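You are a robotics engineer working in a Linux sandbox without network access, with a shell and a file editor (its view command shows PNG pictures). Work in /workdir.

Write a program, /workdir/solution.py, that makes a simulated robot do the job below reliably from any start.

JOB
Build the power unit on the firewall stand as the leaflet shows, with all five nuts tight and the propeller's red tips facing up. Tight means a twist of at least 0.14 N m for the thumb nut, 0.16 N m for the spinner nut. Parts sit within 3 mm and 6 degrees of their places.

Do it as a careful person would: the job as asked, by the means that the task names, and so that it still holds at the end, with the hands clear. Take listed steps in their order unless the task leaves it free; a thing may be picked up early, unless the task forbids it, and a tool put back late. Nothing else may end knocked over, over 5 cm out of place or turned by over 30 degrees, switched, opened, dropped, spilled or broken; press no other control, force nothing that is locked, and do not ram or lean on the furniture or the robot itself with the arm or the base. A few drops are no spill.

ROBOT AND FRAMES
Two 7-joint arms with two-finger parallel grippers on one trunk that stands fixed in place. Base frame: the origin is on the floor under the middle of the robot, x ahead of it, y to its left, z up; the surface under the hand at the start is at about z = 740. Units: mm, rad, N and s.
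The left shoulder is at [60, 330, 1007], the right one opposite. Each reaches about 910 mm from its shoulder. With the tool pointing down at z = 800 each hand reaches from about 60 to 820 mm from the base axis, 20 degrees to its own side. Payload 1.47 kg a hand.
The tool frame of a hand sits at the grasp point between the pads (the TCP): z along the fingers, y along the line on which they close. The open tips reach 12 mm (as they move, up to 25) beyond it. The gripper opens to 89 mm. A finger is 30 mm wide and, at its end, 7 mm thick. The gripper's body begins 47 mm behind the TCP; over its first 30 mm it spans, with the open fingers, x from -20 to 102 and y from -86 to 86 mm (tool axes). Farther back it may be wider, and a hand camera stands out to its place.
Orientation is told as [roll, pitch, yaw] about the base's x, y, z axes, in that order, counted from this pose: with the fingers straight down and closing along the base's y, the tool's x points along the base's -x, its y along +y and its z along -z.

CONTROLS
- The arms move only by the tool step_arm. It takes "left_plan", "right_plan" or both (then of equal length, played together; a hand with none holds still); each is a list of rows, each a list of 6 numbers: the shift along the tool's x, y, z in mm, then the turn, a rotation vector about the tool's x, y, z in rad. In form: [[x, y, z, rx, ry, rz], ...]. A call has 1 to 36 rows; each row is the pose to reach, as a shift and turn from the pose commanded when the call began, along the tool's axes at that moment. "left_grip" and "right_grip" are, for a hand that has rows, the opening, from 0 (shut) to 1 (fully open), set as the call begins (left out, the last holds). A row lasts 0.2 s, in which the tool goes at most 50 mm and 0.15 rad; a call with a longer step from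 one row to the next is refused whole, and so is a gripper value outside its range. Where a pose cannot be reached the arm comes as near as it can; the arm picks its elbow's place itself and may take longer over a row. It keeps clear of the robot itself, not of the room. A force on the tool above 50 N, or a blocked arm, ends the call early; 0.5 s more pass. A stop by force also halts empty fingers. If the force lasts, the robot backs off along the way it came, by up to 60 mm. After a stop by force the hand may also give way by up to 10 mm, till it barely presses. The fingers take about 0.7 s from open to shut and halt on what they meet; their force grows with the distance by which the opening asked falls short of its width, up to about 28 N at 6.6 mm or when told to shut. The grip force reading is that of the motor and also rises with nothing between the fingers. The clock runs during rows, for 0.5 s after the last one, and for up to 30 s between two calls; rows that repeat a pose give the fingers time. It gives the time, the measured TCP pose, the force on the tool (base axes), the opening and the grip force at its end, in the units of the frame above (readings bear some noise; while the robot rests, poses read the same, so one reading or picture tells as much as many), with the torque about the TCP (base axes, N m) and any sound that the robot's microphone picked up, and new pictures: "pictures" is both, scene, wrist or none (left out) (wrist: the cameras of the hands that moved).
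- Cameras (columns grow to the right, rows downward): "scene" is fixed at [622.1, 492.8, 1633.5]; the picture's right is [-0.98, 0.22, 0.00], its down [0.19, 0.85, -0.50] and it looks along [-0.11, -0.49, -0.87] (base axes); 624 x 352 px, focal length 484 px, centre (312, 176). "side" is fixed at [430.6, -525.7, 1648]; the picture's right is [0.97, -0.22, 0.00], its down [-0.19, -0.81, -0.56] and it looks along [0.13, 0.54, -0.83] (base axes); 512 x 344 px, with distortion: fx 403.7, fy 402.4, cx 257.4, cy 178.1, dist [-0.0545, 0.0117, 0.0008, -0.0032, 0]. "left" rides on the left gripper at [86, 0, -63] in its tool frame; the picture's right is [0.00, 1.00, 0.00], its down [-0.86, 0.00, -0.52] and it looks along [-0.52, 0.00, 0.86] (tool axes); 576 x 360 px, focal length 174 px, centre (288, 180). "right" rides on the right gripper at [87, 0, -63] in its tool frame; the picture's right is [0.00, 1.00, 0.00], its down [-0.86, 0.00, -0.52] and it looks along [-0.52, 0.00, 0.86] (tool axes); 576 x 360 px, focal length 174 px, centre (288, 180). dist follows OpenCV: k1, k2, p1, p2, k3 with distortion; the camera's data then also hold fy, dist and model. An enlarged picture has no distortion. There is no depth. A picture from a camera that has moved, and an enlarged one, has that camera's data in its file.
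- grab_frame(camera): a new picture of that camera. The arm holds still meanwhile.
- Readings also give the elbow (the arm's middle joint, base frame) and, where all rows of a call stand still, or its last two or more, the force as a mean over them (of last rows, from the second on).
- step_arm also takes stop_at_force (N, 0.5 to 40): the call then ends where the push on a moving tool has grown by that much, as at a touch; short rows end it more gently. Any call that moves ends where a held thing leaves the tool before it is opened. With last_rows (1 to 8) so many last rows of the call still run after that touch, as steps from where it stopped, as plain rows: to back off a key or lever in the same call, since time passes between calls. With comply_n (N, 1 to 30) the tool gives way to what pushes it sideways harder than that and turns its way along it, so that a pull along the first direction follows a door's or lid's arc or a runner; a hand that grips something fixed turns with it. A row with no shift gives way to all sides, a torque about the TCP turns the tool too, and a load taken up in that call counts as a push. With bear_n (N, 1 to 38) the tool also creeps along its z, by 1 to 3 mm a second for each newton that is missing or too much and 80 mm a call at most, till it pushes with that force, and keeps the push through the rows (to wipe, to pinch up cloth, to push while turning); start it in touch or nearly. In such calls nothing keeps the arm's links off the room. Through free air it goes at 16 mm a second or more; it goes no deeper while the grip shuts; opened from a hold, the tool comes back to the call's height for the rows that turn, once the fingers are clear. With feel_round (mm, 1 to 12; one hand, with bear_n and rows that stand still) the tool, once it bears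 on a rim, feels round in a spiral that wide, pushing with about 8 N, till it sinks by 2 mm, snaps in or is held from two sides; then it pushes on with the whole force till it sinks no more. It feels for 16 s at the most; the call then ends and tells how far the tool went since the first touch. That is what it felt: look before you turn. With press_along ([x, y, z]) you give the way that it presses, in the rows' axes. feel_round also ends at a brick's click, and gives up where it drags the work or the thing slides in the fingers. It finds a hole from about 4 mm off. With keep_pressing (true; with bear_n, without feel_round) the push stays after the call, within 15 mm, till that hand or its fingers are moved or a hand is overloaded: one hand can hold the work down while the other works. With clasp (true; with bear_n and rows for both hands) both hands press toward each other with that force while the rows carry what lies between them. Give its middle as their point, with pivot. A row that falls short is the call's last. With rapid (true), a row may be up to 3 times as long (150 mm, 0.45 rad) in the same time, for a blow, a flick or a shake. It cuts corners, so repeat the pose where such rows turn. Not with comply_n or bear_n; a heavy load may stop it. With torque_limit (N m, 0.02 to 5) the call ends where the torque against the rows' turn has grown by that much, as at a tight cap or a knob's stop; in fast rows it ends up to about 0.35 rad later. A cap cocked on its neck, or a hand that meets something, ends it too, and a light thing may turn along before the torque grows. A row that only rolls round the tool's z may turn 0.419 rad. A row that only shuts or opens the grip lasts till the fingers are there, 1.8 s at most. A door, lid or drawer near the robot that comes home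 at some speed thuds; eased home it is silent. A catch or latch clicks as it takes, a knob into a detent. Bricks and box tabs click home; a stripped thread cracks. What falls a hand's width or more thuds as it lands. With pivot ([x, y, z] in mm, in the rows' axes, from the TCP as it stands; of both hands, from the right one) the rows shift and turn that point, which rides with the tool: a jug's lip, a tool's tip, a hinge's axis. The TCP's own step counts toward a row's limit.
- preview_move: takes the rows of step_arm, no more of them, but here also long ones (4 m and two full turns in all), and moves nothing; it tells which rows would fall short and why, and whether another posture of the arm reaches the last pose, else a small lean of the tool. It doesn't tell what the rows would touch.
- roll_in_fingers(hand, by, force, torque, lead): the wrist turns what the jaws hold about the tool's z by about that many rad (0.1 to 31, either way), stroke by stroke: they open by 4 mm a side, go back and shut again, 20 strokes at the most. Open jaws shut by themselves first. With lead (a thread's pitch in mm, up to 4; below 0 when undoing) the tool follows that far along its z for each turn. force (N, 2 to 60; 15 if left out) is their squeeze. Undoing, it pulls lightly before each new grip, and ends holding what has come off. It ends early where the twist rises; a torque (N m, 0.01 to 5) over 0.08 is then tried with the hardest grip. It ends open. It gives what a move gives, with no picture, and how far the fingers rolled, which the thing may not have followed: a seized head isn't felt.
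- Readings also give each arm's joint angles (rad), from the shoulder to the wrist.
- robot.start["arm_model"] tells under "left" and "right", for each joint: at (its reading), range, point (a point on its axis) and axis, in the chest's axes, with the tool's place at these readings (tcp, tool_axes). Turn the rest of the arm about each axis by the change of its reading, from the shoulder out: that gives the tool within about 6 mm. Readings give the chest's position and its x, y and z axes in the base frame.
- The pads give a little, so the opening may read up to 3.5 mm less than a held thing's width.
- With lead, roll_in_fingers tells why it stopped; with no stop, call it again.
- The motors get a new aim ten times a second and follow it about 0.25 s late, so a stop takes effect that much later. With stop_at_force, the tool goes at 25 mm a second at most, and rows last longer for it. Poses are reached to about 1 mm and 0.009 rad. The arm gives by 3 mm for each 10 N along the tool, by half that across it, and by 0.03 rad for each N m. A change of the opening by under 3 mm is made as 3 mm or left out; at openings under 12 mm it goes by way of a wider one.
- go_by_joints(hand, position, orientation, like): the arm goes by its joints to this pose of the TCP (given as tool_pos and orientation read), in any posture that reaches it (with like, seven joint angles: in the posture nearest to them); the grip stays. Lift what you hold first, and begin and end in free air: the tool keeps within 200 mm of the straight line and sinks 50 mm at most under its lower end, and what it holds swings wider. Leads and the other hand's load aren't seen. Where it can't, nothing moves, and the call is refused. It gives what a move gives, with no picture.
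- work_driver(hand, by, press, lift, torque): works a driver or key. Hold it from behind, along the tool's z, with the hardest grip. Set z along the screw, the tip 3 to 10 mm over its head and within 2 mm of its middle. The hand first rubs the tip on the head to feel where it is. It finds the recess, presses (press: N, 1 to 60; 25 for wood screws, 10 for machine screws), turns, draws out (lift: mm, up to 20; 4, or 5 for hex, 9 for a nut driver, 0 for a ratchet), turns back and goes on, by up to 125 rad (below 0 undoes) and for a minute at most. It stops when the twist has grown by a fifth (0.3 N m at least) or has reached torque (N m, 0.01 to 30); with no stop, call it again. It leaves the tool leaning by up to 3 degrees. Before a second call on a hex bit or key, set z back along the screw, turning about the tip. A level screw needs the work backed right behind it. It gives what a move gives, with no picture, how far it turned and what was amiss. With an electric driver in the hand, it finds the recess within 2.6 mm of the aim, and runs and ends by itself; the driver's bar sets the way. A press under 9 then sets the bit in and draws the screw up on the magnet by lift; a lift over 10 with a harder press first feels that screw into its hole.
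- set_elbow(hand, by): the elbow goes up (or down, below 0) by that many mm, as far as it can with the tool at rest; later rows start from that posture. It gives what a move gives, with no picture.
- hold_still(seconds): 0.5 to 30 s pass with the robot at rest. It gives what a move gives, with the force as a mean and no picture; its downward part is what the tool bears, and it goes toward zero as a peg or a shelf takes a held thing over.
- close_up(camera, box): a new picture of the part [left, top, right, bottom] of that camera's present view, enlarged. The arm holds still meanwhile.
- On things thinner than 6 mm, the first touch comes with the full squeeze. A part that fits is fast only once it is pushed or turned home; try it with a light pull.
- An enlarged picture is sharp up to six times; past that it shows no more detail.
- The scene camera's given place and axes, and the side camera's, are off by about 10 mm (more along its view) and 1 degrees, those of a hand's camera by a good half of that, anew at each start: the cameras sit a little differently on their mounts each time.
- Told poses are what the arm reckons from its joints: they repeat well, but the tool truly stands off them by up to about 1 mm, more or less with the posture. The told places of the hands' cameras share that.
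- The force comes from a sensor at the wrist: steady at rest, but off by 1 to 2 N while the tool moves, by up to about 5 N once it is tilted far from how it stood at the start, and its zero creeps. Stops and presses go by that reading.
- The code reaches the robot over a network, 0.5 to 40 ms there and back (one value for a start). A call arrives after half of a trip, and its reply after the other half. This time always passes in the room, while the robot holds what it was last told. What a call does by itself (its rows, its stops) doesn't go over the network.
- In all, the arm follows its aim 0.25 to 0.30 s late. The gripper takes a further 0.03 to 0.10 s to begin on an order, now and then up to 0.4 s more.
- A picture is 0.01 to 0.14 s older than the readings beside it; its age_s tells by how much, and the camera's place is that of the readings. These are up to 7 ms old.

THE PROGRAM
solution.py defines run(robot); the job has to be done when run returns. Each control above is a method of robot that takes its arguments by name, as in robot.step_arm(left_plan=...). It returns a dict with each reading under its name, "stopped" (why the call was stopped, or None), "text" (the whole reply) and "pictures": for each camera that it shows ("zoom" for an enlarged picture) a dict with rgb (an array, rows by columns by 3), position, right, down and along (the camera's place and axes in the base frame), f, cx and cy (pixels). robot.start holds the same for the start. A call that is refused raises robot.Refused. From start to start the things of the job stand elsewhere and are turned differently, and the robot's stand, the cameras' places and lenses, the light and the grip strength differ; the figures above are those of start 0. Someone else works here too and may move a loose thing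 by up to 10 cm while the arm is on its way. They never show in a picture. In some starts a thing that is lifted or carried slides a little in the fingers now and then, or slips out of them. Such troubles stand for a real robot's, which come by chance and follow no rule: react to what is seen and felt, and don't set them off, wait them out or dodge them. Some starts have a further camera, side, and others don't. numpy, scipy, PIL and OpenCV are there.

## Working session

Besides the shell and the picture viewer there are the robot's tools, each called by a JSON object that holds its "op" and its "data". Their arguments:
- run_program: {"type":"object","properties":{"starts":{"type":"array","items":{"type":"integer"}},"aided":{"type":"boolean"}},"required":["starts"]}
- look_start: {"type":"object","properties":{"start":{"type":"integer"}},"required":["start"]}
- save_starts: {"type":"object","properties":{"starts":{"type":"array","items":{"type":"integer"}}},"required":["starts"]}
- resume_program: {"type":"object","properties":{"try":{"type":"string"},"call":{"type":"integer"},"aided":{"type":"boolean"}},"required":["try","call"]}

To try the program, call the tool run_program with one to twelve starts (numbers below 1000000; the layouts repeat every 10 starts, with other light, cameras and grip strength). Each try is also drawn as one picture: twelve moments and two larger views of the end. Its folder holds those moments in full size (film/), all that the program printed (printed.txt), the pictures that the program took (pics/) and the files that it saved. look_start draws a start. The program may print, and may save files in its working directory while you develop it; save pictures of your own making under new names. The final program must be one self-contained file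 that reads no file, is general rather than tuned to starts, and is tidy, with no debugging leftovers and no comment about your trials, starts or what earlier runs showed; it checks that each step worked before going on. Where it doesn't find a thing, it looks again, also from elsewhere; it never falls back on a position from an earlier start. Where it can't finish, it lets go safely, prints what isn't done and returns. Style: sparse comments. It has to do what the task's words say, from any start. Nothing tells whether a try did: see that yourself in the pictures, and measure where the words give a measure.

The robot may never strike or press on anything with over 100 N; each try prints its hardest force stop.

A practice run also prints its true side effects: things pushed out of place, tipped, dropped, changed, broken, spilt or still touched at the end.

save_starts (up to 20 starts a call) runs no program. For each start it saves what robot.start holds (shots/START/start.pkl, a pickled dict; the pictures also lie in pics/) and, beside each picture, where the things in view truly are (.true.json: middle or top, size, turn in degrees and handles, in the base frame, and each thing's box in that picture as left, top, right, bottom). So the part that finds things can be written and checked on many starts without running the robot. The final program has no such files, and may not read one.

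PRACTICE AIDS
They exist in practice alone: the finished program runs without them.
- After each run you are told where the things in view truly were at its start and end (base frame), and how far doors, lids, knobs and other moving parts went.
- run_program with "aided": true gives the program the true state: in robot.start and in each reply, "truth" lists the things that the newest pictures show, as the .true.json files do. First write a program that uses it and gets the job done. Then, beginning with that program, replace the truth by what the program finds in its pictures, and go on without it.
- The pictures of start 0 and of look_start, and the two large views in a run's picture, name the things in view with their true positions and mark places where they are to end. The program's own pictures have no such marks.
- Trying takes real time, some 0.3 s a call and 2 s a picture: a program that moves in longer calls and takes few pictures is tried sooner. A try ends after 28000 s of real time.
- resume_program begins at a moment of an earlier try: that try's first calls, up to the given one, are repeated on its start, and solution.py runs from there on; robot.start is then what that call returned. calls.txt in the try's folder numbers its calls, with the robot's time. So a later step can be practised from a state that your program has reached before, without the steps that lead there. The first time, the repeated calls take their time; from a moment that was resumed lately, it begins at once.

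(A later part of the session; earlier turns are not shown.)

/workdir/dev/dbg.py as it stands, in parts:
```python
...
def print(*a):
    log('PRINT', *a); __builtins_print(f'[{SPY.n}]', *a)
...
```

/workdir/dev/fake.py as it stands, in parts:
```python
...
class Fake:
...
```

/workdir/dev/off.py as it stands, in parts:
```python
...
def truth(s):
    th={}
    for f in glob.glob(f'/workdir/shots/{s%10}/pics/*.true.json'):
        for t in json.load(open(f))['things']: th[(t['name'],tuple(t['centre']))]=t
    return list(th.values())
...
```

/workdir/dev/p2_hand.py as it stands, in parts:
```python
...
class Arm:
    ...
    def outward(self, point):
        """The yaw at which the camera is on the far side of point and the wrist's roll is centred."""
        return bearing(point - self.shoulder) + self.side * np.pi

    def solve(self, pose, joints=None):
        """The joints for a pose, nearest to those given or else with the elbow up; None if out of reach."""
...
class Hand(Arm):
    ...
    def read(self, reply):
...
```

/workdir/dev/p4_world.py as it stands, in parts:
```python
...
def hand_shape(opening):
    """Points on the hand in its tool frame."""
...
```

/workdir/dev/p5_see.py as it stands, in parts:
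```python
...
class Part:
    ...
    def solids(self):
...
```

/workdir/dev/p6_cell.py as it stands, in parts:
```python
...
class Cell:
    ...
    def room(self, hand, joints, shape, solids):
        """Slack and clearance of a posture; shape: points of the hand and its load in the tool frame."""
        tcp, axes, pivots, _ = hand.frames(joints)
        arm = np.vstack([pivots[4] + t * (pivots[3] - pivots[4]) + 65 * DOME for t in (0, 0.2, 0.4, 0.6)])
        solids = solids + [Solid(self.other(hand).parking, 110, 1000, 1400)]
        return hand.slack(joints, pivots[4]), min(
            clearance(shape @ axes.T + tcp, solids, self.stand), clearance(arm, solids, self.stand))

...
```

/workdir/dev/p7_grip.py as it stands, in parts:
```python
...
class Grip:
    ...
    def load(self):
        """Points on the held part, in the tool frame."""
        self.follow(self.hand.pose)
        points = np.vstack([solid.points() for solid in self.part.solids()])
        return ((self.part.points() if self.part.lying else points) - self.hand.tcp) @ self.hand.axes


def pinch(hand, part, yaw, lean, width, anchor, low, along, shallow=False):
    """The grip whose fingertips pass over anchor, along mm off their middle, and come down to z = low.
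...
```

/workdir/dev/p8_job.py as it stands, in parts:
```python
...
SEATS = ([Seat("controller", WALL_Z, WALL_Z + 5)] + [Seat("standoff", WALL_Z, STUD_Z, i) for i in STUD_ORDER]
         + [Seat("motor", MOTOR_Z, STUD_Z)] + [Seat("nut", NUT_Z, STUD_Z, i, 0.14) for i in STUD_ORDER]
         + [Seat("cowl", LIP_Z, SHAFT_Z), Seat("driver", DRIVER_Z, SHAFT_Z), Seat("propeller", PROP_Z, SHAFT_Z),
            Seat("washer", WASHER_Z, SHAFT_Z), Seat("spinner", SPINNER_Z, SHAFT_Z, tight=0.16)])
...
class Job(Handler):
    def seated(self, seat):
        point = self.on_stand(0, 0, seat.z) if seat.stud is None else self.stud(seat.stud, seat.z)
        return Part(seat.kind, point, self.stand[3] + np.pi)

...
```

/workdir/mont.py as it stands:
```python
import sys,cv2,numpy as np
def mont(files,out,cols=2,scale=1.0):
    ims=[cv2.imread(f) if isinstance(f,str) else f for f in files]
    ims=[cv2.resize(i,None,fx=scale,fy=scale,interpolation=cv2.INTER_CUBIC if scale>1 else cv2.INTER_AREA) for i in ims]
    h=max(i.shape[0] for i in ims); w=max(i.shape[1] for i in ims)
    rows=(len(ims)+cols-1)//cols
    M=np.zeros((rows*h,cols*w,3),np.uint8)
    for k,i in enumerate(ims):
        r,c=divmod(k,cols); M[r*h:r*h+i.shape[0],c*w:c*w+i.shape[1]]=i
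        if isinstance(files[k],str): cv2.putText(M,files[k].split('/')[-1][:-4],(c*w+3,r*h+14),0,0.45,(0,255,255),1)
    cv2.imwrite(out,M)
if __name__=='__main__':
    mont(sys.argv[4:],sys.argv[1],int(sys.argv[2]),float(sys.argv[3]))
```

```bash
cd /workdir/runs; grep -v "  st " 011_start46/log.txt | cut -c1-210 | head -150
```

```text
[20 26s] calib left 6 [739.16  -0.09  -0.     0.  ] 0.87
[40 52s] calib right 6 [740.11  -0.16   0.     0.  ] 0.85
[78 72s] survey 15 of 15 boar91(575,0,740) rest78(661,-285,740) cont89(573,212,740) prop85(660,-285,762) moto75(793,-152,740) cowl71(731,241,740) stan95(484,69,740) nut94(430,33,740) stan94(427,98,740) wash94(5
[81 99s] seen controller left [576.6  209.97 771.01  -0.55   0.2 ] [ 0.67 -0.28 -0.  ] 0.88 ERR [-0.4 -0.   0. ] t0 y0
[84 104s] shut 54.9 26.3 [ 0.3 -0.1 -0.1]
[89 111s] held controller [ 1.5  -0.02  0.3 ] 0.17 0.97 0.86 [0.88] ERR [ 0.1 -0.9 -0.3] t0 y-0
[91 114s]   down [-0.32 -0.16] [0.5 0.2 0.6] 0.05 False
[94 115s] sits controller [-0.27 -0.44  0.  ] 0.36 0.83 ERR [-0.8 -0.1  0. ] t0 y0
[98 121s] seen standoff left [649.32 116.78 779.1    3.49   0.5 ] [1.02 0.23 0.  ] 0.67 ERR [ 0.2 -0.6  0. ] t0
[101 126s] shut 13.9 26.9 [-0.1  0.3  0. ]
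[105 131s] held standoff [-0.44 -0.1  -0.24] 0.06 0.86 0.77 [0.38] ERR [-0.9 -0.6 -0.7] t0
[108 138s]   down [0.55 0.25] [0.7 0.6 0.1] -0.12 False
[111 140s] sits standoff [ 0.8   0.16 -0.  ] -0.0 0.56 ERR [-1.4 -0.7  0. ] t0
[117 149s] seen standoff right [ 623.94 -215.64  779.1     4.01    0.5 ] [-0.15  0.14 -0.  ] 0.53 ERR [ 0.4 -0.5  0. ] t0
[120 154s] shut 13.3 26.9 [ 0.6  -0.01  1.84]
[125 159s] held standoff [0.9  0.78 0.49] 0.0 0.77 0.72 [0.36] ERR [ 0.4 -0.6 -0.1] t1
[128 167s]   down [-0.51  0.31] [ 0.  -0.1  2.1] 0.19 False
[131 169s] sits standoff [-0.58  0.5  -0.  ] -0.0 0.54 ERR [ 0.6 -0.6  0. ] t0
[137 178s] seen standoff left [485.98  67.85 777.45   2.27   0.2 ] [ 0.23 -0.25  0.  ] 0.89 ERR [-0.3  0.4  0. ] t0
[140 183s] shut 13.6 26.8 [0.4 0.5 0.1]
[144 187s] held standoff [ 0.41 -0.39  0.09] 0.11 0.75 0.68 [0.51] ERR [-0.6 -0.1 -0. ] t0
[147 194s]   down [0.83 0.39] [0.5 0.4 2.1] 0.3 False
[150 197s] sits standoff [0.46 0.48 0.  ] 0.0 0.84 ERR [-1.3 -0.7  0. ] t0
[156 205s] seen standoff right [427.42  98.42 777.45   4.01   0.2 ] [-0.46 -0.82  0.  ] 0.75 ERR [-0.7 -1.2  0. ] t0
[159 210s] shut 13.6 26.5 [0.3 0.2 0.9]
[163 214s] held standoff [0.58 0.4  0.12] 0.11 0.77 0.68 [0.65] ERR [-0.4 -0.3  0. ] t0
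[166 221s]   down [-0.01  0.16] [0.  0.1 2. ] 0.2 False
[169 224s] sits standoff [-0.31 -0.15  0.  ] 0.0 0.81 ERR [-0.3 -0.6  0. ] t0
[173 228s] seen motor right [ 786.83 -154.3   792.39    3.49    0.35] [0.02 0.34 0.  ] 0.71 ERR [ 0.1 -0.3  0. ] t0 y0
[176 235s] shut 49.9 26.4 [-0.07 -0.3   1.85]
[181 240s] held motor [-0.25  0.83 -0.09] 0.17 0.62 0.54 [0.49] ERR [-0.2 -0.4  0. ] t0 y-0
[183 244s]   down [0.1  0.46] [ 0.  -0.2  0.9] -0.11 False
[186 246s] sits motor [0.3  0.48 0.  ] 0.01 0.66 ERR [ 0.1 -1.2  0. ] t0 y0
[192 255s] seen nut left [554.84 -45.24 779.13   1.92   0.5 ] [-0.11 -0.22  0.  ] 0.67 ERR [-0.8 -0.2  0. ] t0
[195 260s] shut 18.3 27.1 [0.8 0.8 0.3]
[200 266s] held nut [-0.79 -0.45 -0.43] 0.29 0.55 0.53 [0.67] ERR [-0.8 -0.1 -0.7] t2
[203 271s]   down [-0.03  0.2 ] [0.3 0.6 0.9] 4.11 True
[205 273s] stroke left [776.    46.08 855.13   2.55   0.5 ] 11
[401 596s]   tw [ 0.03  0.   -0.02 -0.06 -0.05  0.06  0.15] [782.  43. 830.] y54
[428 621s]   tw [ 0.05  0.04  0.02 -0.01 -0.08 -0.03  0.15] [782.  43. 830.] y53
[455 646s]   tw [ 0.06  0.06  0.03 -0.02 -0.08 -0.    0.13] [782.  43. 830.] y53
[455 646s] tight after 6.1 ERR [-0.4 -0.7  0. ] t0
[462 657s] seen nut right [489.9  -35.87 771.13   2.97   0.5 ] [-0.27  0.02  0.  ] 0.74 ERR [-0.4 -0.6  0. ] t0
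[465 661s] shut 19.2 27.0 [-0.5 -0.2  2.2]
[470 668s] held nut [-0.61  0.59 -0.33] 0.11 0.67 0.6 [0.68] ERR [0.3 0.1 0.5] t1
[472 671s]   down [ 0.13 -0.11] [0.1 0.2 2.4] 4.71 True
[474 673s] stroke right [780.69 -49.02 855.13  -1.85   0.5 ] 11
[535 757s]   tw [-0.01  0.01 -0.03 -0.04 -0.01 -0.02 -0.03] [782. -42. 834.] y-45
[583 821s]   tw [-0.   -0.03 -0.01 -0.02 -0.04 -0.03 -0.03] [782. -42. 833.] y-5
[616 859s]   tw [ 0.03 -0.   -0.03  0.01 -0.02 -0.01 -0.02] [782. -42. 833.] y-96
[742 1064s]   tw [ 0.04 -0.06 -0.07 -0.13  0.05  0.17  0.08] [782. -42. 830.] y31
[769 1089s]   tw [ 0.06  0.03 -0.03 -0.13  0.02  0.16  0.15] [782. -42. 830.] y30
[796 1116s]   tw [ 0.02 -0.03 -0.11 -0.15 -0.03  0.15  0.1 ] [782. -42. 830.] y30
[796 1116s] tight after 5.64 ERR [ 0.6 -0.6  0. ] t0
[803 1127s] seen nut left [431.42  32.16 769.48   1.92   0.2 ] [0.06 0.17 0.  ] 0.84 ERR [-0.8  0.3  0. ] t0
[806 1131s] shut 19.5 27.0 [0.21 0.15 0.25]
[810 1136s] held nut [ 0.21 -0.31  0.04] 0.17 0.73 0.65 [0.71] ERR [-0.7 -0.1  0.4] t0
[812 1139s]   down [0.23 0.06] [0.7 0.2 0.5] 5.0 True
[814 1140s] stroke left [695.02  40.91 853.48   3.84   0.2 ] 42
[887 1331s]   tw [-0.03 -0.06  0.03  0.11  0.11  0.12  0.19] [698.  43. 830.] y-142
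[914 1356s]   tw [ 0.05  0.03 -0.   -0.03 -0.08  0.04  0.16] [698.  43. 830.] y-143
[941 1382s]   tw [ 0.08  0.03 -0.02 -0.06 -0.1   0.05  0.19] [698.  43. 830.] y-143
[941 1382s] tight after 6.1 ERR [-1.3 -0.7  0. ] t0
[948 1392s] seen nut right [ 423.45 -104.1   769.48    4.54    0.2 ] [-0.05 -1.31  0.  ] 0.79 ERR [ 0.2 -1.4  0. ] t0
[951 1396s] shut 20.1 26.8 [ 0.2 -0.2  0.2]
[955 1400s] held nut [1.23 0.7  0.25] 0.29 0.75 0.67 [0.71] ERR [-0.2 -0.5  0.3] t1
[958 1404s]   down [-0.08  0.19] [-0.3 -0.3  0.6] 12.4 True
[959 1411s]   feel [-0.08 -0.51] [-2.37 -1.77  7.51] 4.09  it sank and bears again, or is held from two sides; the commanded pose is now t
[960 1412s]   down [-0.08 -0.51] [ 0.1 -0.5  1.2] 4.09 True
[962 1414s] stroke right [698.83 -44.52 853.48  -1.04   0.2 ] 41
[1038 1613s]   tw [ 0.04  0.   -0.02 -0.08  0.02  0.1   0.12] [698. -42. 830.] y-153
[1065 1638s]   tw [ 0.05  0.01 -0.06 -0.05 -0.11 -0.02  0.11] [698. -42. 830.] y-153
[1092 1664s]   tw [ 0.04  0.01 -0.07 -0.1  -0.16 -0.04  0.12] [698. -42. 830.] y-153
[1092 1664s] tight after 6.55 ERR [-0.3 -0.6  0. ] t0
[1099 1674s] seen cowl left [735.6  239.14 819.31   2.62   0.5 ] [ 2.39 -0.97  0.  ] 0.54 ERR [-0.6 -0.7  0. ] t0
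[1102 1680s] shut 86.8 0.1 [ 0.   0.5 -0.4]
[1107 1685s] held cowl [0. 0. 0.] 0.11 0.2 0.18 [0.38] ERR [-4.6 -1.2 -0. ] t0
[1111 1702s]   down [-0.22 -0.59] [0.1 0.3 0. ] -0.4 False
[1114 1705s] sits cowl [-0.32 -0.89  0.  ] -0.0 0.48 ERR [ 0.2 -0.1  0. ] t0
[1118 1711s] seen driver left [ 518.58 -158.15  770.43    2.27    0.35] [0.1  0.47 0.  ] 0.7 ERR [-0.3  0.3  0. ] t0
[1121 1715s] shut 27.9 26.9 [0.11 0.38 0.8 ]
[1125 1720s] held driver [ 0.19 -0.05  0.07] 0.0 0.86 0.75 [0.42] ERR [-0.9 -0.9  0. ] t0
[1128 1728s]   down [ 0.15 -0.54] [0.6 0.  2.3] 0.0 False
[1131 1730s] sits driver [-3.69  3.63  0.  ] 0.0 0.46 ERR [-0.8 -0.1  0. ] t0
[1134 1733s] sits driver [ 0.27 -0.26 -0.  ] 0.0 0.49 ERR [-0.8 -0.1  0. ] t0
[1139 1739s] seen propeller right [ 651.61 -285.34  791.55    3.13    0.35] [0.45 0.39 0.  ] 0.5 ERR [ 0.6 -0.2  0. ] t0 y3
[1142 1743s] shut 23.9 26.9 [-0.2 -0.1  1.3]
[1147 1748s] held propeller [0.43 0.4  0.16] 0.06 0.76 0.67 [0.26] ERR [-0.1  0.  -0.2] t0 y2
[1150 1755s]   down [0.6  0.29] [-0.4 -0.6  1.4] -0.05 False
[1153 1757s] sits propeller [0.35 0.1  0.  ] 3.06 0.52 ERR [ 0.1 -0.2  0. ] t0 y2
[1159 1766s] seen washer left [554.12 -97.23 782.49   2.79   0.35] [-0.03  0.36  0.  ] 0.82 ERR [-0.4  0.1  0. ] t0
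[1162 1771s] shut 24.5 26.6 [0.2 0.1 0.5]
[1167 1776s] held washer [-0.35 -0.36 -0.13] 0.23 0.79 0.7 [0.7] ERR [-0.7 -0.1  0.1] t1
[1170 1782s]   down [0.22 0.04] [0.3 0.1 0.9] -0.0 False
[1173 1784s] sits washer [ 0.29 -0.15  0.  ] 0.0 0.91 ERR [-0.8 -0.1  0. ] t0
[1179 1793s] seen spinner right [ 686.61 -190.15  766.33    2.98    0.  ] [0.53 0.22 0.  ] 0.73 ERR [ 0.2 -0.1  0.7] t107
[1182 1798s] shut 26.4 27.0 [-0.21 -0.18  0.14]
[1189 1810s] set down spinner [421.63 -41.43 766.33   3.84   0.  ] None
[1193 1814s] seen spinner right [429.1  -35.04 770.5    3.84  -0.35] [-0.39 -1.55 -0.  ] 0.67 ERR [ 0.2 -0.6  1.2] t107
[1196 1819s] shut 26.4 26.3 [-0.8 -0.1 -0.7]
[1198 1822s] PRINT spinner nut: it found no way there; nothing moved
[1204 1830s] set down spinner [429.94 -35.39 769.76   3.84  -0.35] None
[1243 1852s] survey 1 of 1 rest90(661,-286,740) boar90(574,0,740) spinL71(427,-39,758)
[1248 1862s] seen spinner right [429.22 -36.58 769.97   3.84  -0.35] [-0.21  0.7  -0.  ] 0.74 ERR [-0.5 -0.1  0.7] t107
[1251 1868s] shut 26.4 26.9 [-0.4 -0.2 -0.6]
[1259 1881s] set down spinner [411.95 -28.85 767.62   2.79   1.1 ] None
[1265 1893s] seen spinner left [428.06 -33.77 770.97   3.14   0.35] [-9.56  2.72 -0.  ] 0.43 ERR [-0.4  0.  -0. ] t0
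[1268 1899s] shut 25.7 27.1 [-0.2 -0.2  0.5]
[1273 1905s] held spinner [7.28 1.12 2.65] 0.17 0.31 0.25 [0.5] ERR [ 4.5 -4.9 -0.2] t0
[1276 1908s]   down [0.52 0.34] [-0.1  0.6  1. ] 13.94 True
[1277 1926s]   feel [-0.18 -3.06] [-0.05  0.51  8.04] 14.17 
[1279 1927s] held spinner [-6.65 -1.47 -2.4 ] 0.06 0.77 0.69 [0.49] ERR [-0.5 -0.   0.6] t1
[1282 1931s]   down [ 0.93 -0.05] [0.8 0.6 1. ] 8.09 True
[1287 1938s] stroke right [739.65  -6.78 930.98  -1.64   0.5 ] 31
[1320 1981s]   tw [ 0.01  0.01 -0.   -0.01 -0.07 -0.02 -0.02] [741.    0.  925.5] y1
[1350 2015s]   tw [ 0.03  0.03  0.02  0.    0.01  0.01 -0.01] [741.    0.  925.5] y-121
[1380 2050s]   tw [-0.02 -0.   -0.01 -0.03 -0.04 -0.02 -0.02] [741.    0.  925.5] y-250
[1410 2085s]   tw [-0.02  0.02  0.02  0.02 -0.   -0.02 -0.03] [741.    0.  924.5] y-23
[1440 2120s]   tw [ 0.01  0.   -0.03 -0.07 -0.03 -0.02  0.  ] [741.    0.  924.5] y-135
[1470 2155s]   tw [ 0.02  0.03  0.01  0.01 -0.01  0.01 -0.02] [741.    0.  923.5] y-249
[1500 2190s]   tw [-0.02 -0.   -0.02 -0.01 -0.04 -0.   -0.06] [741.    0.  923.5] y-26
[1530 2224s]   tw [ 0.03  0.   -0.01 -0.01 -0.   -0.04 -0.07] [741.    0.  922.5] y-119
[1560 2259s]   tw [ 0.03  0.02 -0.01  0.    0.03  0.   -0.03] [741.    0.  922.5] y-240
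[1590 2295s]   tw [-0.01  0.01  0.02  0.01  0.   -0.02 -0.03] [741.    0.  922.5] y-28
[1620 2329s]   tw [ 0.03  0.02 -0.01 -0.01 -0.01 -0.02 -0.04] [741.    0.  921.5] y-155
[1650 2365s]   tw [ 0.02  0.01  0.01 -0.02 -0.03 -0.01 -0.03] [741.    0.  921.5] y61
[1680 2399s]   tw [ 0.01  0.01  0.01  0.03 -0.02 -0.03 -0.03] [741.    0.  920.5] y-70
[1710 2434s]   tw [ 0.01  0.02  0.01 -0.03 -0.01 -0.02 -0.03] [741.    0.  920.5] y-202
[1740 2468s]   tw [-0.    0.    0.02 -0.02 -0.04 -0.07 -0.07] [741.    0.  919.5] y42
[1770 2503s]   tw [ 0.03  0.03 -0.01 -0.02 -0.01 -0.02 -0.  ] [741.    0.  919.5] y-119
[1800 2537s]   tw [-0.07  0.09  0.13  0.15  0.18  0.24  0.19] [741.    0.  918.5] y-234
[1827 2562s]   tw [ 0.18  0.05 -0.05 -0.06 -0.08 -0.13  0.08] [741.    0.  918.5] y-234
[1854 2588s]   tw [ 0.2   0.    0.03 -0.14 -0.17 -0.04  0.24] [741.    0.  918.5] y-233
[1854 2588s] tight after 5.34 ERR [-0.9 -0.2  0. ] t0
[1855 2589s] travel: none [736.     2.1  946.3   -1.64   0.5 ] [ 390.   -389.9  1027.     -3.32    0.  ] 0
[1855 2589s] PRINT Traceback (most recent call last):
  File "solution.py", line 1644, in run
    try: main(robot)
         ~~~~^^^^^^^
  File "solution.py", line 1639, in main
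    Job(robot).build()
    ~~~~~~~~~~~~~~~~^^
  File "solution.py", line 1576, in build
    self.park(hand)
    ~~~~~~~~~^^^^^^
  File "solution.py", line 898, in park
    self.travel(hand, np.r_[hand.parking, hand.outward(hand.parking), 0])
    ~~~~~~~~~~~^^^^^^^^^^^^^^^^^^^^^^^^^^^^^^^^^^^^^^^^^^^^^^^^^^^^^^^^^^
  File "solution.py", line 885, in travel
    raise Failed("there is no clear way for the arm")
```

```bash
cd /workdir/runs && grep -A75 "stroke left" 011_start46/log.txt | head -62 | cut -c1-150 | awk 'NR<8 || NR>50'; echo; grep -A70 "stroke " 011_start43/log.txt | head -100 | cut -c1-150 | awk 'NR<25 || NR%5==0'
```

```text
[205 273s] stroke left [776.    46.08 855.13   2.55   0.5 ] 11
[211 282s]   st 0.11 0.02 [-1.8 -0.8  2.7] 18.9 0.34 
[214 287s]   st 0.22 0.03 [ 4.3 -2.9  0.7] 18.9 0.35 
[217 293s]   st 0.33 0.03 [-5.9  1.7  3.2] 18.3 0.37 
[220 298s]   st 0.44 0.03 [ 1.8 -3.7  0.8] 18.3 0.39 
[223 304s]   st 0.56 -0.0 [-0.9 -1.3  0.9] 18.3 0.4 
[226 309s]   st 0.67 0.04 [-0.9 -1.8  0.9] 18.3 0.41 
[358 542s]   st 5.56 0.0 [ 0.9 -3.7  0.3] 18.3 0.58 
[361 547s]   st 5.67 0.03 [-1.9 -1.1  1.6] 18.3 0.58 
[364 552s]   st 5.78 0.05 [ 5.3 -5.4  0. ] 18.3 0.57 
[367 557s]   st 5.89 0.03 [-5.3  0.2  1.7] 18.9 0.58 
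[370 562s]   st 6.01 0.06 [-0.1 -2.2  0.1] 18.9 0.57 
[373 568s]   st 6.1 -0.0 [1.1 0.2 0.3] 19.2 0.54 stopped in row 5 (left hand): the torque grew by the amount asked; the
[401 596s]   tw [ 0.03  0.   -0.02 -0.06 -0.05  0.06  0.15] [782.  43. 830.] y54
[428 621s]   tw [ 0.05  0.04  0.02 -0.01 -0.08 -0.03  0.15] [782.  43. 830.] y53
[455 646s]   tw [ 0.06  0.06  0.03 -0.02 -0.08 -0.    0.13] [782.  43. 830.] y53
[455 646s] tight after 6.1 ERR [-0.4 -0.7  0. ] t0
[462 657s] seen nut right [489.9  -35.87 771.13   2.97   0.5 ] [-0.27  0.02  0.  ] 0.74 ERR [-0.4 -0.6  0. ] t0
[465 661s] shut 19.2 27.0 [-0.5 -0.2  2.2]

[245 366s] stroke right [732.6   -8.89 853.48  -1.92   0.2 ] 17
[250 377s]   st 0.18 0.01 [ 3.2  1.1 -0.2] 19.9 -0.28 
[253 383s]   st 0.36 0.01 [ 4.  -0.6  0.1] 18.5 -0.29 
[256 390s]   st 0.53 0.03 [ 6.1 -0.9 -0.3] 19.9 -0.26 
[259 396s]   st 0.71 0.02 [ 5.1 -1.3 -0.1] 18.5 -0.24 
[262 402s]   st 0.89 0.0 [ 3.9 -2.1  0.3] 18.5 -0.21 
[265 409s]   st 1.07 0.04 [ 6.7 -1.4  0.1] 19.9 -0.19 
[268 415s]   st 1.25 -0.01 [ 8.6 -0.7  0. ] 19.9 -0.17 
[271 422s]   st 1.42 -0.02 [10.5 -1.2 -0.1] 18.5 -0.15 
[274 428s]   st 1.6 0.06 [15.6 -0.5 -1.4] 18.5 -0.14 
[277 435s]   st 1.78 0.02 [ 7.6 -4.4  1.3] 18.5 -0.12 
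[280 442s]   st 1.96 0.04 [17.2 -0.3 -1.4] 18.5 -0.12 
[283 448s]   st 2.14 0.03 [ 9.4 -5.3 -0.1] 18.5 -0.1 
[286 456s]   st 2.31 0.01 [14.3 -1.8 -1.4] 18.5 -0.09 
[289 462s]   st 2.49 0.03 [12.5 -3.6 -0.1] 18.5 -0.09 
[292 470s]   st 2.67 0.03 [17.6 -1.2 -2.3] 18.5 -0.07 
[295 477s]   st 2.85 0.04 [13.9 -3.9 -0.5] 18.5 -0.07 
[298 484s]   st 3.03 0.03 [19.9 -1.2 -3.5] 18.5 -0.07 
[301 491s]   st 3.21 -0.03 [16.1 -2.9 -0.2] 18.5 -0.06 
[304 497s]   st 3.38 -0.01 [17.2 -3.2 -1.5] 18.5 -0.06 
[307 504s]   st 3.56 0.05 [17.9 -2.4  0.1] 18.5 -0.06 
[310 510s]   st 3.74 0.01 [17.4 -3.2 -0.9] 18.5 -0.05 
[313 517s]   st 3.92 0.0 [16.6 -4.2  0.1] 18.5 -0.05 
[316 524s]   st 4.1 -0.01 [18.2 -3.9 -1.7] 18.5 -0.05 
[319 530s]   st 4.28 -0.01 [18.1 -5.   0.3] 18.5 -0.04 
[334 562s]   st 5.16 0.01 [22.5 -5.2  0.1] 18.5 -0.04 
[349 595s]   st 6.05 0.02 [21.8 -6.6 -0.2] 18.5 -0.03 
[364 628s]   st 6.94 0.05 [19.1 -6.3  0.1] 18.5 -0.03 
[379 662s]   st 7.83 0.05 [22.3 -7.5  0.5] 18.5 -0.03 
[394 696s]   st 8.72 0.01 [20.4 -8.   0. ] 18.5 -0.03 
[409 731s]   st 9.61 -0.0 [17.2 -8.4  0.2] 18.5 -0.02 
[424 763s]   st 10.5 0.0 [19.9 -6.3  0.1] 18.5 -0.02 
[439 797s]   st 11.39 0.03 [20.5 -6.4  0.3] 18.5 -0.02 
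[454 830s]   st 12.27 0.02 [22.  -6.6  0.5] 18.5 -0.02 
[567 1030s]   st 0.36 0.01 [8.2 1.5 0. ] 19.9 -0.28 
[582 1062s]   st 1.25 0.01 [ 5.2 -3.7 -0.3] 18.5 -0.2 
[597 1096s]   st 2.14 -0.0 [18.1  0.3  0.2] 18.5 -0.11 
[612 1129s]   st 3.03 0.02 [16.1 -3.9 -0.1] 18.5 -0.07 
[627 1162s]   st 3.92 -0.02 [16.5 -5.4 -0.2] 18.5 -0.05 
[642 1196s]   st 4.81 0.02 [21.1 -4.9 -0.1] 18.5 -0.04 
```

```bash
cd /workdir/runs && python3 - <<'E'
import pickle,numpy as np
np.set_printoptions(precision=3,suppress=True,linewidth=200)
C=pickle.load(open('011_start46/calls.pkl','rb'))
print(C[380][2]['text'][:1500])
for i in range(368,402):
    n,k,r=C[i]
    if n=='close_up': continue
    print(i+1,n[:4],k.get('left_plan',''),k.get('left_grip',''),r['left_tool_pos'],r['left_orientation'],r['left_force'],r['left_ft_torque'],r['left_opening'],(r['stopped'] or '')[:40])
E
```

```text
time_s: 576.6
left_tool_pos: [776.4, 46.3, 855.2]
left_orientation: [0.004, 0.501, 2.483]
left_force: [0.5, 0.2, 0.2]
left_mean force: [0.43, 0.21, 0.13]
left_ft_torque: [-0.13, 0.12, -0.06]
left_opening: 20.1
left_grip_force: 26.9
left_joint angles: [0.147, 0.901, 0.304, 1.255, -0.108, 0.539, -0.297]
left_elbow: [316.0, 276.1, 1150.1]
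right_tool_pos: [389.9, -389.7, 1026.3]
right_orientation: [0.005, 0.005, 2.969]
right_force: [-0.6, 0.0, -0.2]
right_mean force: [-0.5, -0.04, -0.07]
right_ft_torque: [-0.01, -0.09, -0.01]
right_opening: 62.3
right_grip_force: 0.1
right_joint angles: [-0.175, -0.494, -0.002, 2.335, -0.005, 1.295, 0.0]
right_elbow: [-31.1, -313.9, 1289.9]
chest position: [-0.0, 0.1, 1007.0]
chest axes: [[1.0, 0.0, 0.0], [0.0, 1.0, 0.0], [0.0, 0.0, 1.0]]
369 step (1, array([ 0.,  0.,  0.,  0., -0., -0.])) 0.0 [776.6, 45.6, 854.1] [0.004, 0.504, 2.55] [-1.2, -1.2, 0.2] [-0.2, 0.14, -0.1] 19.2 
370 step (6, array([ 1.2  , -4.391, -0.528, -0.332, -0.005,  0.612]))  [779.8, 48.5, 854.1] [-0.002, 0.496, 1.854] [-0.1, -2.2, 0.1] [-0.13, 0.2, -0.04] 18.9 
371 step (7, array([ 1.598,  4.326, -0.31 ,  0.332,  0.003, -0.613])) 0.3101123595505618 [777.2, 49.1, 855.8] [-0.008, 0.506, 2.546] [0.6, 0.5, 0.0] [-0.09, 0.1, -0.07] 27.6 
372 step (1, array([ 0.   ,  0.   ,  0.   , -0.006, -0.   , -0.003])) 0.0 [775.7, 46.4, 856.1] [0.005, 0.506, 2.55] [-1.8, -1.4, 0.5] [-0.2, 0.15, -0.07] 19.2 
373 step (6, array([ 1.275, -4.24 ,  1.799, -0.332, -0.007,  0.611]))  [778.8, 49.0, 856.0] [0.008, 0.494, 1.986] [1.1, 0.2, 0.3] [-0.11, 0.15, -0.05] 19.2 stopped in row 5 (left hand): the torque
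374 step (7, array([ 0.944,  3.73 ,  1.531,  0.278,  0.008, -0.498])) 0.3101123595505618 [775.9, 46.1, 854.9] [-0.002, 0.501, 2.548] [0.5, 0.6, 0.4] [-0.1, 0.11, -0.07] 27.3 
375 hold   [776.0, 46.1, 855.2] [-0.002, 0.501, 2.547] [0.6, 0.7, 0.1] [-0.11, 0.1, -0.07] 27.3 
376 hold   [776.0, 46.1, 855.1] [-0.002, 0.501, 2.547] [0.3, 0.7, 0.2] [-0.11, 0.07, -0.06] 27.3 
377 hold   [776.0, 46.1, 855.1] [-0.002, 0.501, 2.547] [0.5, 0.5, 0.0] [-0.09, 0.08, -0.06] 27.3 
378 step (1, array([ 0.   ,  0.   ,  0.   , -0.002,  0.   , -0.001])) 0.0 [775.9, 46.0, 855.1] [-0.002, 0.501, 2.547] [0.3, 0.5, 0.2] [-0.11, 0.08, -0.07] 20.1 
379 step (1, array([ 0.058, -0.591,  0.003, -0.033, -0.001,  0.057]))  [776.4, 46.3, 855.2] [0.004, 0.501, 2.483] [-0.1, -0.3, -0.1] [-0.14, 0.11, 0.0] 20.1 
380 hold   [776.4, 46.3, 855.2] [0.004, 0.501, 2.483] [0.1, 0.3, 0.2] [-0.15, 0.09, -0.05] 20.1 
381 hold   [776.4, 46.3, 855.2] [0.004, 0.501, 2.483] [0.5, 0.2, 0.2] [-0.13, 0.12, -0.06] 20.1 
382 step (1, array([-0.195, -0.519, -0.024, -0.03 , -0.001,  0.062]))  [776.9, 46.3, 855.0] [0.003, 0.501, 2.417] [0.0, -0.8, 0.0] [-0.12, 0.11, -0.08] 19.5 
383 hold   [776.9, 46.3, 855.0] [0.003, 0.501, 2.417] [0.0, -1.6, 0.1] [-0.18, 0.14, -0.07] 19.5 
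384 hold   [776.9, 46.3, 855.0] [0.003, 0.501, 2.417] [-0.3, -1.8, 0.2] [-0.14, 0.11, -0.08] 19.5 
385 step (1, array([-0.44 , -0.643, -0.386, -0.033, -0.001,  0.066]))  [776.7, 47.2, 855.2] [-0.003, 0.501, 2.333] [0.5, -2.3, 0.2] [-0.17, 0.09, -0.08] 19.5 
386 hold   [776.7, 47.2, 855.2] [-0.005, 0.501, 2.333] [0.7, -2.3, 0.2] [-0.15, 0.1, -0.11] 19.5 
387 hold   [776.7, 47.2, 855.2] [-0.005, 0.501, 2.333] [0.8, -2.5, 0.2] [-0.13, 0.11, -0.11] 19.5 
388 step (1, array([ 0.121, -0.587,  0.154, -0.034, -0.001,  0.053]))  [777.1, 47.7, 855.3] [0.007, 0.494, 2.281] [-0.7, -1.9, 0.3] [-0.08, 0.07, -0.12] 19.2 
389 hold   [777.1, 47.7, 855.3] [0.007, 0.494, 2.281] [-0.4, -1.5, 0.1] [-0.14, 0.13, -0.15] 19.2 
390 hold   [777.1, 47.7, 855.3] [0.007, 0.496, 2.281] [-0.4, -1.5, 0.4] [-0.11, 0.15, -0.16] 19.2 
391 step (1, array([ 0.169, -0.438,  0.286, -0.031,  0.004,  0.069]))  [777.1, 48.3, 855.2] [-0.005, 0.503, 2.197] [0.1, -1.0, 0.5] [-0.12, 0.1, -0.13] 18.9 
392 hold   [777.1, 48.3, 855.2] [-0.007, 0.501, 2.195] [0.5, 0.0, 0.2] [-0.13, 0.09, -0.13] 18.9 
393 hold   [777.1, 48.3, 855.2] [-0.007, 0.501, 2.195] [1.3, 0.1, 0.2] [-0.14, 0.07, -0.11] 18.9 
394 step (1, array([ 0.62 , -0.576,  0.428, -0.037, -0.001,  0.055]))  [777.9, 48.4, 855.1] [0.005, 0.501, 2.138] [-2.0, 1.2, 0.6] [-0.15, 0.13, 0.05] 18.3 
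395 hold   [777.9, 48.4, 855.1] [0.005, 0.499, 2.136] [-1.8, 1.7, 0.7] [-0.19, 0.23, -0.04] 18.3 
396 hold   [777.9, 48.4, 855.1] [0.005, 0.499, 2.136] [-2.5, 1.8, 0.5] [-0.11, 0.19, -0.06] 18.3 
397 step (1, array([ 0.352, -0.363,  0.161, -0.03 ,  0.001,  0.065]))  [778.4, 48.2, 855.1] [0.0, 0.498, 2.07] [-2.9, 1.4, 0.4] [-0.12, 0.21, 0.16] 18.9 
398 hold   [778.4, 48.2, 855.1] [0.0, 0.497, 2.066] [-3.2, 1.8, 0.2] [-0.08, 0.18, 0.04] 18.9 
399 hold   [778.4, 48.2, 855.1] [0.0, 0.497, 2.065] [-3.3, 1.9, 0.5] [-0.09, 0.15, 0.0] 18.9 
400 step (5, array([ 0.652,  3.12 ,  0.324,  0.233,  0.003, -0.428])) 0.3101123595505618 [777.6, 47.9, 854.9] [0.004, 0.504, 2.555] [0.9, 1.5, -0.7] [-0.22, 0.06, -0.12] 27.9 
402 hold   [776.9, 46.0, 855.0] [0.0, 0.505, 2.552] [0.7, 0.5, 0.1] [-0.09, 0.11, -0.07] 27.9 
```

```bash
cd /workdir/runs && python3 - <<'E'
import pickle,numpy as np,glob
for s in range(10):
    T=pickle.load(open(f'010_start2{s}/truth.pkl','rb'))
    print(s,[ (t['centre'],t['yaw'],t['size']) for t in T if 'leaflet' in t['name']][:1])
E
for s in 40 41 42 43 44 45 46 47 48 49; do tail -1 011_start$s/log.txt; done; for s in 40 42 44 49; do echo == $s; grep -B6 -m1 "PRINT thumb" 011_start$s/log.txt | cut -c1-160; done; grep -h "stroke " 011_start4*/log.txt | cut -d' ' -f3- | sort | uniq | head -30
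```

```text
0 []
1 []
2 []
3 []
4 []
5 []
6 []
7 []
8 []
9 []
[738 1117s] real 2787.61
[934 1375s] real 2649.11
[957 1476s] real 2848.69
[1147 2271s] real 4881.64
[759 1134s] real 2413.07
[867 1461s] real 3361.17
[1855 2589s] real 6410.2
[1079 2133s] real 3892.65
[1078 1940s] real 3882.9
[927 1430s] real 3401.42
== 40
[583 945s] shut 19.6 27.5 [ 0.  -0.8  0.6]
[588 951s] held nut [-1.48 -0.02 -0.3 ] 0.0 0.75 0.68 [0.89] ERR [-1.  -0.  -0.1] t1
[591 955s]   down [ 0.26 -0.29] [-0.3 -1.2  1. ] 4.4 True
[593 957s] stroke right [732.16 -49.05 855.13  -1.41   0.5 ] 17
[599 969s]   st 0.18 0.1 [5.1 0.8 0.2] 19.6 -0.29 
[627 999s]   tw [-0.   -0.    0.02  0.02  0.06  0.05  0.07] [732. -42. 835.] y33
[628 1000s] PRINT thumb nut on stud 4: row 1 steps farther than a row can; nothing moved
== 42
[631 1006s]   st 12.72 0.02 [-17.3 -19.6  -0.4] 18.4 0.6 
[634 1012s]   st 12.83 0.02 [-25.6 -16.2   1.5] 18.4 0.59 
[637 1016s]   st 12.94 -0.01 [-23.  -19.8  -0.3] 18.4 0.59 
[640 1021s]   st 13.06 -0.01 [-28.2 -17.6   1.2] 18.4 0.59 
[643 1026s]   st 13.17 0.03 [-23.1 -23.5  -0.1] 18.4 0.59 
[646 1031s]   st 13.28 -0.03 [-25.6 -22.5  -0.1] 18.4 0.62 
[648 1034s] PRINT thumb nut on stud 1: it is not on its thread
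== 44
[433 638s]   st 1.16 0.02 [ 4.  13.3 -0.2] 18.4 -0.26 
[436 644s]   st 1.33 0.02 [ 7.9 15.4 -0.3] 18.4 -0.26 
[439 650s]   st 1.5 -0.0 [ 8.  17.5  0. ] 18.4 -0.26 
[442 657s]   st 1.67 0.0 [ 5.  17.9  0.3] 18.4 -0.26 
[445 664s]   st 1.83 0.02 [13.5 20.1 -0.2] 18.4 -0.27 
[448 670s]   st 2.0 0.01 [ 9.2 22.  -0.2] 18.4 -0.26 
[450 674s] PRINT thumb nut on stud 4: it is not on its thread
== 49
[442 702s]   st 1.0 0.04 [ 1.2 -9.7  0.7] 18.3 -0.33 
[445 710s]   st 1.05 0.01 [1.4 0.8 0.6] 18.3 -0.02 stopped in row 3 (right hand): the torque grew by the amount asked; th
[473 737s]   tw [ 0.    0.01 -0.01 -0.01  0.01  0.01  0.01] [ 732. -192.  834.] y36
[475 742s]   st 1.39 0.02 [  6.7 -13.4   0.6] 18.3 -0.32 
[478 751s]   st 1.72 -0.0 [  5.4 -13.9   0.7] 18.3 -0.31 
[481 761s]   st 2.06 0.05 [  3.2 -17.8   0.4] 18.3 -0.3 
[483 767s] PRINT thumb nut on stud 4: it is not on its thread
stroke left [695.02  40.91 853.48   3.84   0.2 ] 42
stroke left [726.63  44.62 855.13   2.53   0.5 ] 17
stroke left [776.    46.08 855.13   2.55   0.5 ] 11
stroke left [778.1   46.7  855.13   2.55   0.5 ] 11
stroke right [ 732.4  -105.38  850.99   -1.28    0.  ] 35
stroke right [ 732.73 -190.23  850.99   -2.87    0.  ] 31
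stroke right [698.83 -44.52 853.48  -1.04   0.2 ] 41
stroke right [729.81 -92.84 853.48  -3.22   0.2 ] 16
stroke right [730.94  -8.57 853.48  -1.92   0.2 ] 17
stroke right [731.26 -10.25 853.48  -1.92   0.2 ] 17
stroke right [731.59 -11.03 853.48  -1.93   0.2 ] 17
stroke right [731.64 -10.18 853.48  -1.92   0.2 ] 17
stroke right [731.67 -91.02 853.48  -3.22   0.2 ] 15
stroke right [732.16 -49.05 855.13  -1.41   0.5 ] 17
stroke right [732.6   -8.89 853.48  -1.92   0.2 ] 17
stroke right [732.84  -8.37 853.48  -1.99   0.2 ] 16
stroke right [739.65  -6.78 930.98  -1.64   0.5 ] 31
stroke right [780.69 -49.02 855.13  -1.85   0.5 ] 11
```

```bash
cd /workdir/runs && cat > /workdir/dev/t_force.py <<'E'
import pickle,numpy as np,sys
np.set_printoptions(precision=2,suppress=True,linewidth=200)
for run in sys.argv[2:]:
    C=pickle.load(open(f'/workdir/runs/{run}/calls.pkl','rb')); k=0
    print(run)
    for i,(n,a,r) in enumerate(C):
        for h in('left','right'):
            if (h+'_plan' in a or a.get('hand')==h) and h+'_force' in r:
                F,T=np.array(r[h+'_force']),np.array(r[h+'_ft_torque'])
                if np.linalg.norm(T)>float(sys.argv[1]) or 'blocked' in (r['stopped'] or '') or 'sound' in r['text']:
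                    k+=1
                    if k<7: print(' ',i+1,n[:4],h,r[h+'_tool_pos'],r[h+'_orientation'],F,T,r[h+'_opening'],(r['stopped'] or '')[:50],[l for l in r['text'].split('\n') if 'sound' in l])
    print('  n',k)
E
python3 /workdir/dev/t_force.py 0.5 011_start46 011_start42 011_start43 011_start48 011_start41
```

```text
011_start46
  1850 step right [736.6, -6.8, 927.9] [0.0, 0.497, -2.124] [-2.4 -8.9 12.3] [-0.4   0.07  0.3 ] 25.7  []
  n 1
011_start42
  243 step left [777.9, 46.2, 855.5] [0.007, 0.503, 2.559] [-14.5 -10.9   0.7] [-0.31  0.45 -0.14] 18.7  []
  244 step left [781.4, 48.4, 855.3] [0.009, 0.503, 1.857] [-16.3 -14.    1.1] [-0.33  0.44 -0.11] 18.4  []
  246 step left [777.4, 46.5, 854.7] [0.004, 0.502, 2.552] [-16.1 -12.6   0.4] [-0.31  0.47 -0.17] 18.7  []
  247 step left [781.0, 48.7, 854.7] [0.007, 0.496, 1.864] [-19.4 -13.7   1.4] [-0.45  0.37 -0.14] 18.4  []
  249 step left [778.4, 45.9, 855.4] [0.006, 0.506, 2.55] [-19.2 -13.1   0.9] [-0.34  0.39 -0.16] 18.7  []
  250 step left [781.4, 47.8, 855.6] [0.003, 0.503, 1.859] [-15.8 -17.1   1.2] [-0.37  0.41 -0.12] 18.4  []
  n 258
011_start43
  325 step right [731.1, -8.0, 853.0] [0.0, 0.202, -3.04] [18.2 -5.9  0.2] [-0.24 -0.45  0.  ] 18.5  []
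  331 step right [731.2, -8.1, 853.2] [-0.002, 0.202, -3.042] [20.4 -5.5 -0.1] [-0.11 -0.49 -0.01] 18.5  []
  337 step right [731.6, -8.0, 854.2] [0.0, 0.201, -3.044] [21.3 -5.5  0. ] [-0.17 -0.5   0.01] 18.5  []
  340 step right [731.7, -7.8, 852.8] [0.003, 0.206, -3.042] [23.  -5.2  0.3] [-0.11 -0.5   0.01] 18.5  []
  348 step right [732.4, -8.4, 854.1] [0.005, 0.201, -1.927] [21.5 -5.9  0.1] [-0.18 -0.47 -0.01] 18.5  []
  349 step right [731.6, -7.6, 854.2] [0.004, 0.204, -3.04] [21.8 -6.6 -0.2] [-0.18 -0.48  0.02] 18.5  []
  n 50
011_start48
  270 step right [729.6, -8.3, 852.9] [-0.003, 0.195, -3.046] [-24.2   4.9   4. ] [0.05 0.5  0.05] 18.4  []
  300 step right [730.5, -8.3, 854.0] [0.005, 0.203, -3.052] [-23.5   8.    4.5] [0.24 0.45 0.05] 18.4  []
  303 step right [729.6, -8.2, 852.3] [0.005, 0.192, -3.045] [-25.5   7.7   4.8] [0.12 0.51 0.06] 18.4  []
  312 step right [731.0, -8.2, 853.8] [-0.002, 0.199, -3.044] [-22.2   8.4   4.4] [0.16 0.5  0.06] 18.4  []
  323 step right [731.1, -13.1, 853.5] [-0.011, 0.195, -1.922] [-24.2   6.5   4. ] [0.2  0.43 0.18] 18.4  []
  324 step right [730.1, -8.1, 852.9] [-0.003, 0.204, -3.053] [-23.1   6.7   3.6] [0.1  0.52 0.04] 18.4  []
  n 22
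011_start41
  90 step right [363.0, -260.6, 810.0] [0.003, 0.855, -1.745] [-3.2  2.   0.6] [-0.28 -0.31 -0.37] 13.5  []
  91 step right [362.0, -260.5, 789.4] [-0.01, 0.846, -1.747] [-3.   1.8  0.8] [-0.29 -0.3  -0.34] 13.5  []
  94 step right [362.7, -261.0, 798.9] [0.004, 0.856, -1.745] [-2.9  2.   0.5] [-0.27 -0.28 -0.34] 21.5  []
  438 step right [730.7, -7.5, 854.1] [0.005, 0.204, -3.037] [16.9 -3.  -0.3] [ 0.04 -0.52  0.01] 18.5  []
  446 step right [731.6, -8.1, 852.8] [0.012, 0.204, -1.923] [20.2 -2.8  0.1] [-0.1  -0.54 -0.04] 18.5  []
  449 step right [731.9, -7.3, 853.7] [0.009, 0.204, -1.923] [20.2 -3.2 -0.1] [ 0.03 -0.52 -0.03] 18.5  []
  n 128
```

```bash
cd /workdir/dev && cat > t_stroke.py <<'E'
exec(open("off.py").read()); exec(open("fake.py").read())
job=Job(Fake(0))
for st in ((690,0),(690,-50),(740,0),(690,-150))[int(sys.argv[1])::2]:
    job.stand=np.r_[st,0,0.]
    for idx in (6,7,8,9,14):
        seat=SEATS[idx]; job.built=[job.seated(s) for s in SEATS[:idx]]; nut=job.seated(seat); solids=job.solids()
        out=[]
        for hand in job.hands:
            for lean in (-.15,0,.1,.2,.35,.5,.7):
              for along in {-min(14*lean,6),-9.,9.} if abs(lean)<.25 else (-6.,):
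                C=[];yaws=hand.outward(nut.foot)+np.arange(2.9,-2.9,-.07); q=None
                for yaw in yaws:
                    g=pinch(hand,nut,yaw,lean,2*nut.radius,nut.foot,nut.foot[2]+2,along)
                    if not g: C.append(-1); continue
                    q=hand.solve(g[0].start,q)
                    s,c=(0,0) if q is None else job.room(hand,q,hand_shape(g[0].width+8),solids)
                    C.append(c if s>5 else -1)
                C=np.array(C); r=[]
                for th in (1.2,3,5):
                    runs=[len(list(g)) for k,g in itertools.groupby(C>th) if k]; r.append(max(runs+[0]))
                out.append((r[1],hand.name[0],lean,along,r))
        out.sort(key=lambda o:-o[0]); z=max((o for o in out if o[2]==0),key=lambda o:o[0])
        print(st,seat,[o[1:] for o in out[:3]],'lean0',z[1:],flush=True)
E
export OMP_NUM_THREADS=1; timeout 580 python3 t_stroke.py 0 > /tmp/f0.txt & timeout 580 python3 t_stroke.py 1; wait; cat /tmp/f0.txt
```

```text
(690, -50) thumb nut on stud 1 [('r', 0.2, -9.0, [18, 10, 2]), ('l', 0.2, 9.0, [10, 9, 8]), ('l', 0.5, -6.0, [16, 9, 4])] lean0 ('r', 0, 0, [0, 0, 0])
(690, -50) thumb nut on stud 4 [('r', 0.2, 9.0, [17, 16, 16]), ('r', -0.15, -9.0, [16, 15, 12]), ('r', 0.1, 9.0, [15, 15, 0])] lean0 ('r', 0, -9.0, [12, 4, 0])
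(690, -50) thumb nut on stud 2 [('l', 0.2, 9.0, [49, 48, 47]), ('r', 0.1, 9.0, [46, 45, 9]), ('l', 0.1, 9.0, [46, 45, 9])] lean0 ('r', 0, 9.0, [43, 10, 1])
(690, -50) thumb nut on stud 3 [('r', 0.2, 9.0, [49, 48, 47]), ('r', 0.1, 9.0, [46, 46, 9]), ('r', 0.2, -2.8000000000000003, [44, 43, 4])] lean0 ('r', 0, 9.0, [43, 10, 0])
(690, -50) spinner nut [('r', 0, 0, [83, 83, 0]), ('r', 0, 9.0, [61, 61, 0]), ('r', 0.1, -9.0, [52, 52, 22])] lean0 ('r', 0, 0, [83, 83, 0])
(690, -150) thumb nut on stud 1 [('r', 0.1, -9.0, [37, 10, 2]), ('r', 0.2, -9.0, [26, 10, 2]), ('r', -0.15, 9.0, [17, 8, 2])] lean0 ('r', 0, 0, [35, 5, 1])
(690, -150) thumb nut on stud 4 [('r', 0.1, -1.4000000000000001, [28, 26, 4]), ('r', 0.1, 9.0, [24, 24, 5]), ('r', -0.15, 2.1, [23, 21, 2])] lean0 ('r', 0, 9.0, [33, 10, 0])
(690, -150) thumb nut on stud 2 [('r', 0.2, 9.0, [49, 48, 47]), ('r', 0.1, 9.0, [46, 45, 9]), ('r', 0.2, -2.8000000000000003, [43, 42, 4])] lean0 ('r', 0, 9.0, [43, 10, 1])
(690, -150) thumb nut on stud 3 [('r', 0.2, 9.0, [50, 48, 46]), ('r', 0.1, 9.0, [46, 46, 8]), ('r', 0.2, -2.8000000000000003, [44, 42, 4])] lean0 ('r', 0, 9.0, [44, 10, 0])
(690, -150) spinner nut [('r', -0.15, 9.0, [83, 83, 22]), ('r', 0, 0, [83, 83, 0]), ('r', 0, 9.0, [83, 83, 0])] lean0 ('r', 0, 0, [83, 83, 0])
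(690, 0) thumb nut on stud 1 [('l', 0.2, 9.0, [14, 13, 13]), ('l', -0.15, -9.0, [12, 11, 8]), ('l', 0.2, -2.8000000000000003, [10, 10, 0])] lean0 ('r', 0, 0, [0, 0, 0])
(690, 0) thumb nut on stud 4 [('r', 0.2, 9.0, [14, 13, 12]), ('r', -0.15, -9.0, [12, 11, 8]), ('r', 0.35, -6.0, [13, 10, 1])] lean0 ('r', 0, 0, [0, 0, 0])
(690, 0) thumb nut on stud 2 [('l', 0.2, 9.0, [49, 49, 47]), ('l', 0.1, 9.0, [47, 45, 9]), ('l', 0.2, -2.8000000000000003, [43, 43, 3])] lean0 ('r', 0, 9.0, [43, 10, 1])
(690, 0) thumb nut on stud 3 [('r', 0.2, 9.0, [49, 48, 47]), ('r', 0.1, 9.0, [46, 46, 9]), ('r', 0.2, -2.8000000000000003, [44, 43, 4])] lean0 ('r', 0, 9.0, [43, 10, 0])
(690, 0) spinner nut [('r', 0.5, -6.0, [40, 40, 19]), ('r', 0.7, -6.0, [40, 40, 20]), ('l', 0.5, -6.0, [40, 40, 18])] lean0 ('r', 0, 0, [0, 0, 0])
(740, 0) thumb nut on stud 1 [('l', 0.5, -6.0, [11, 5, 0]), ('l', 0.7, -6.0, [14, 5, 1]), ('l', 0.35, -6.0, [5, 2, 0])] lean0 ('r', 0, 0, [0, 0, 0])
(740, 0) thumb nut on stud 4 [('r', 0.7, -6.0, [15, 6, 2]), ('r', 0.5, -6.0, [11, 5, 0]), ('r', 0.35, -6.0, [5, 2, 0])] lean0 ('r', 0, 0, [0, 0, 0])
(740, 0) thumb nut on stud 2 [('l', 0.1, 9.0, [44, 44, 8]), ('l', 0.2, 9.0, [44, 43, 42]), ('l', 0.2, -2.8000000000000003, [42, 41, 4])] lean0 ('l', 0, 9.0, [44, 10, 1])
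(740, 0) thumb nut on stud 3 [('r', 0.1, 9.0, [45, 45, 9]), ('r', 0.2, 9.0, [43, 43, 42]), ('r', 0.2, -2.8000000000000003, [42, 41, 4])] lean0 ('r', 0, 9.0, [43, 10, 1])
(740, 0) spinner nut [('r', 0.7, -6.0, [34, 34, 20]), ('l', 0.7, -6.0, [34, 34, 19]), ('r', 0.5, -6.0, [30, 30, 18])] lean0 ('r', 0, 0, [0, 0, 0])
```

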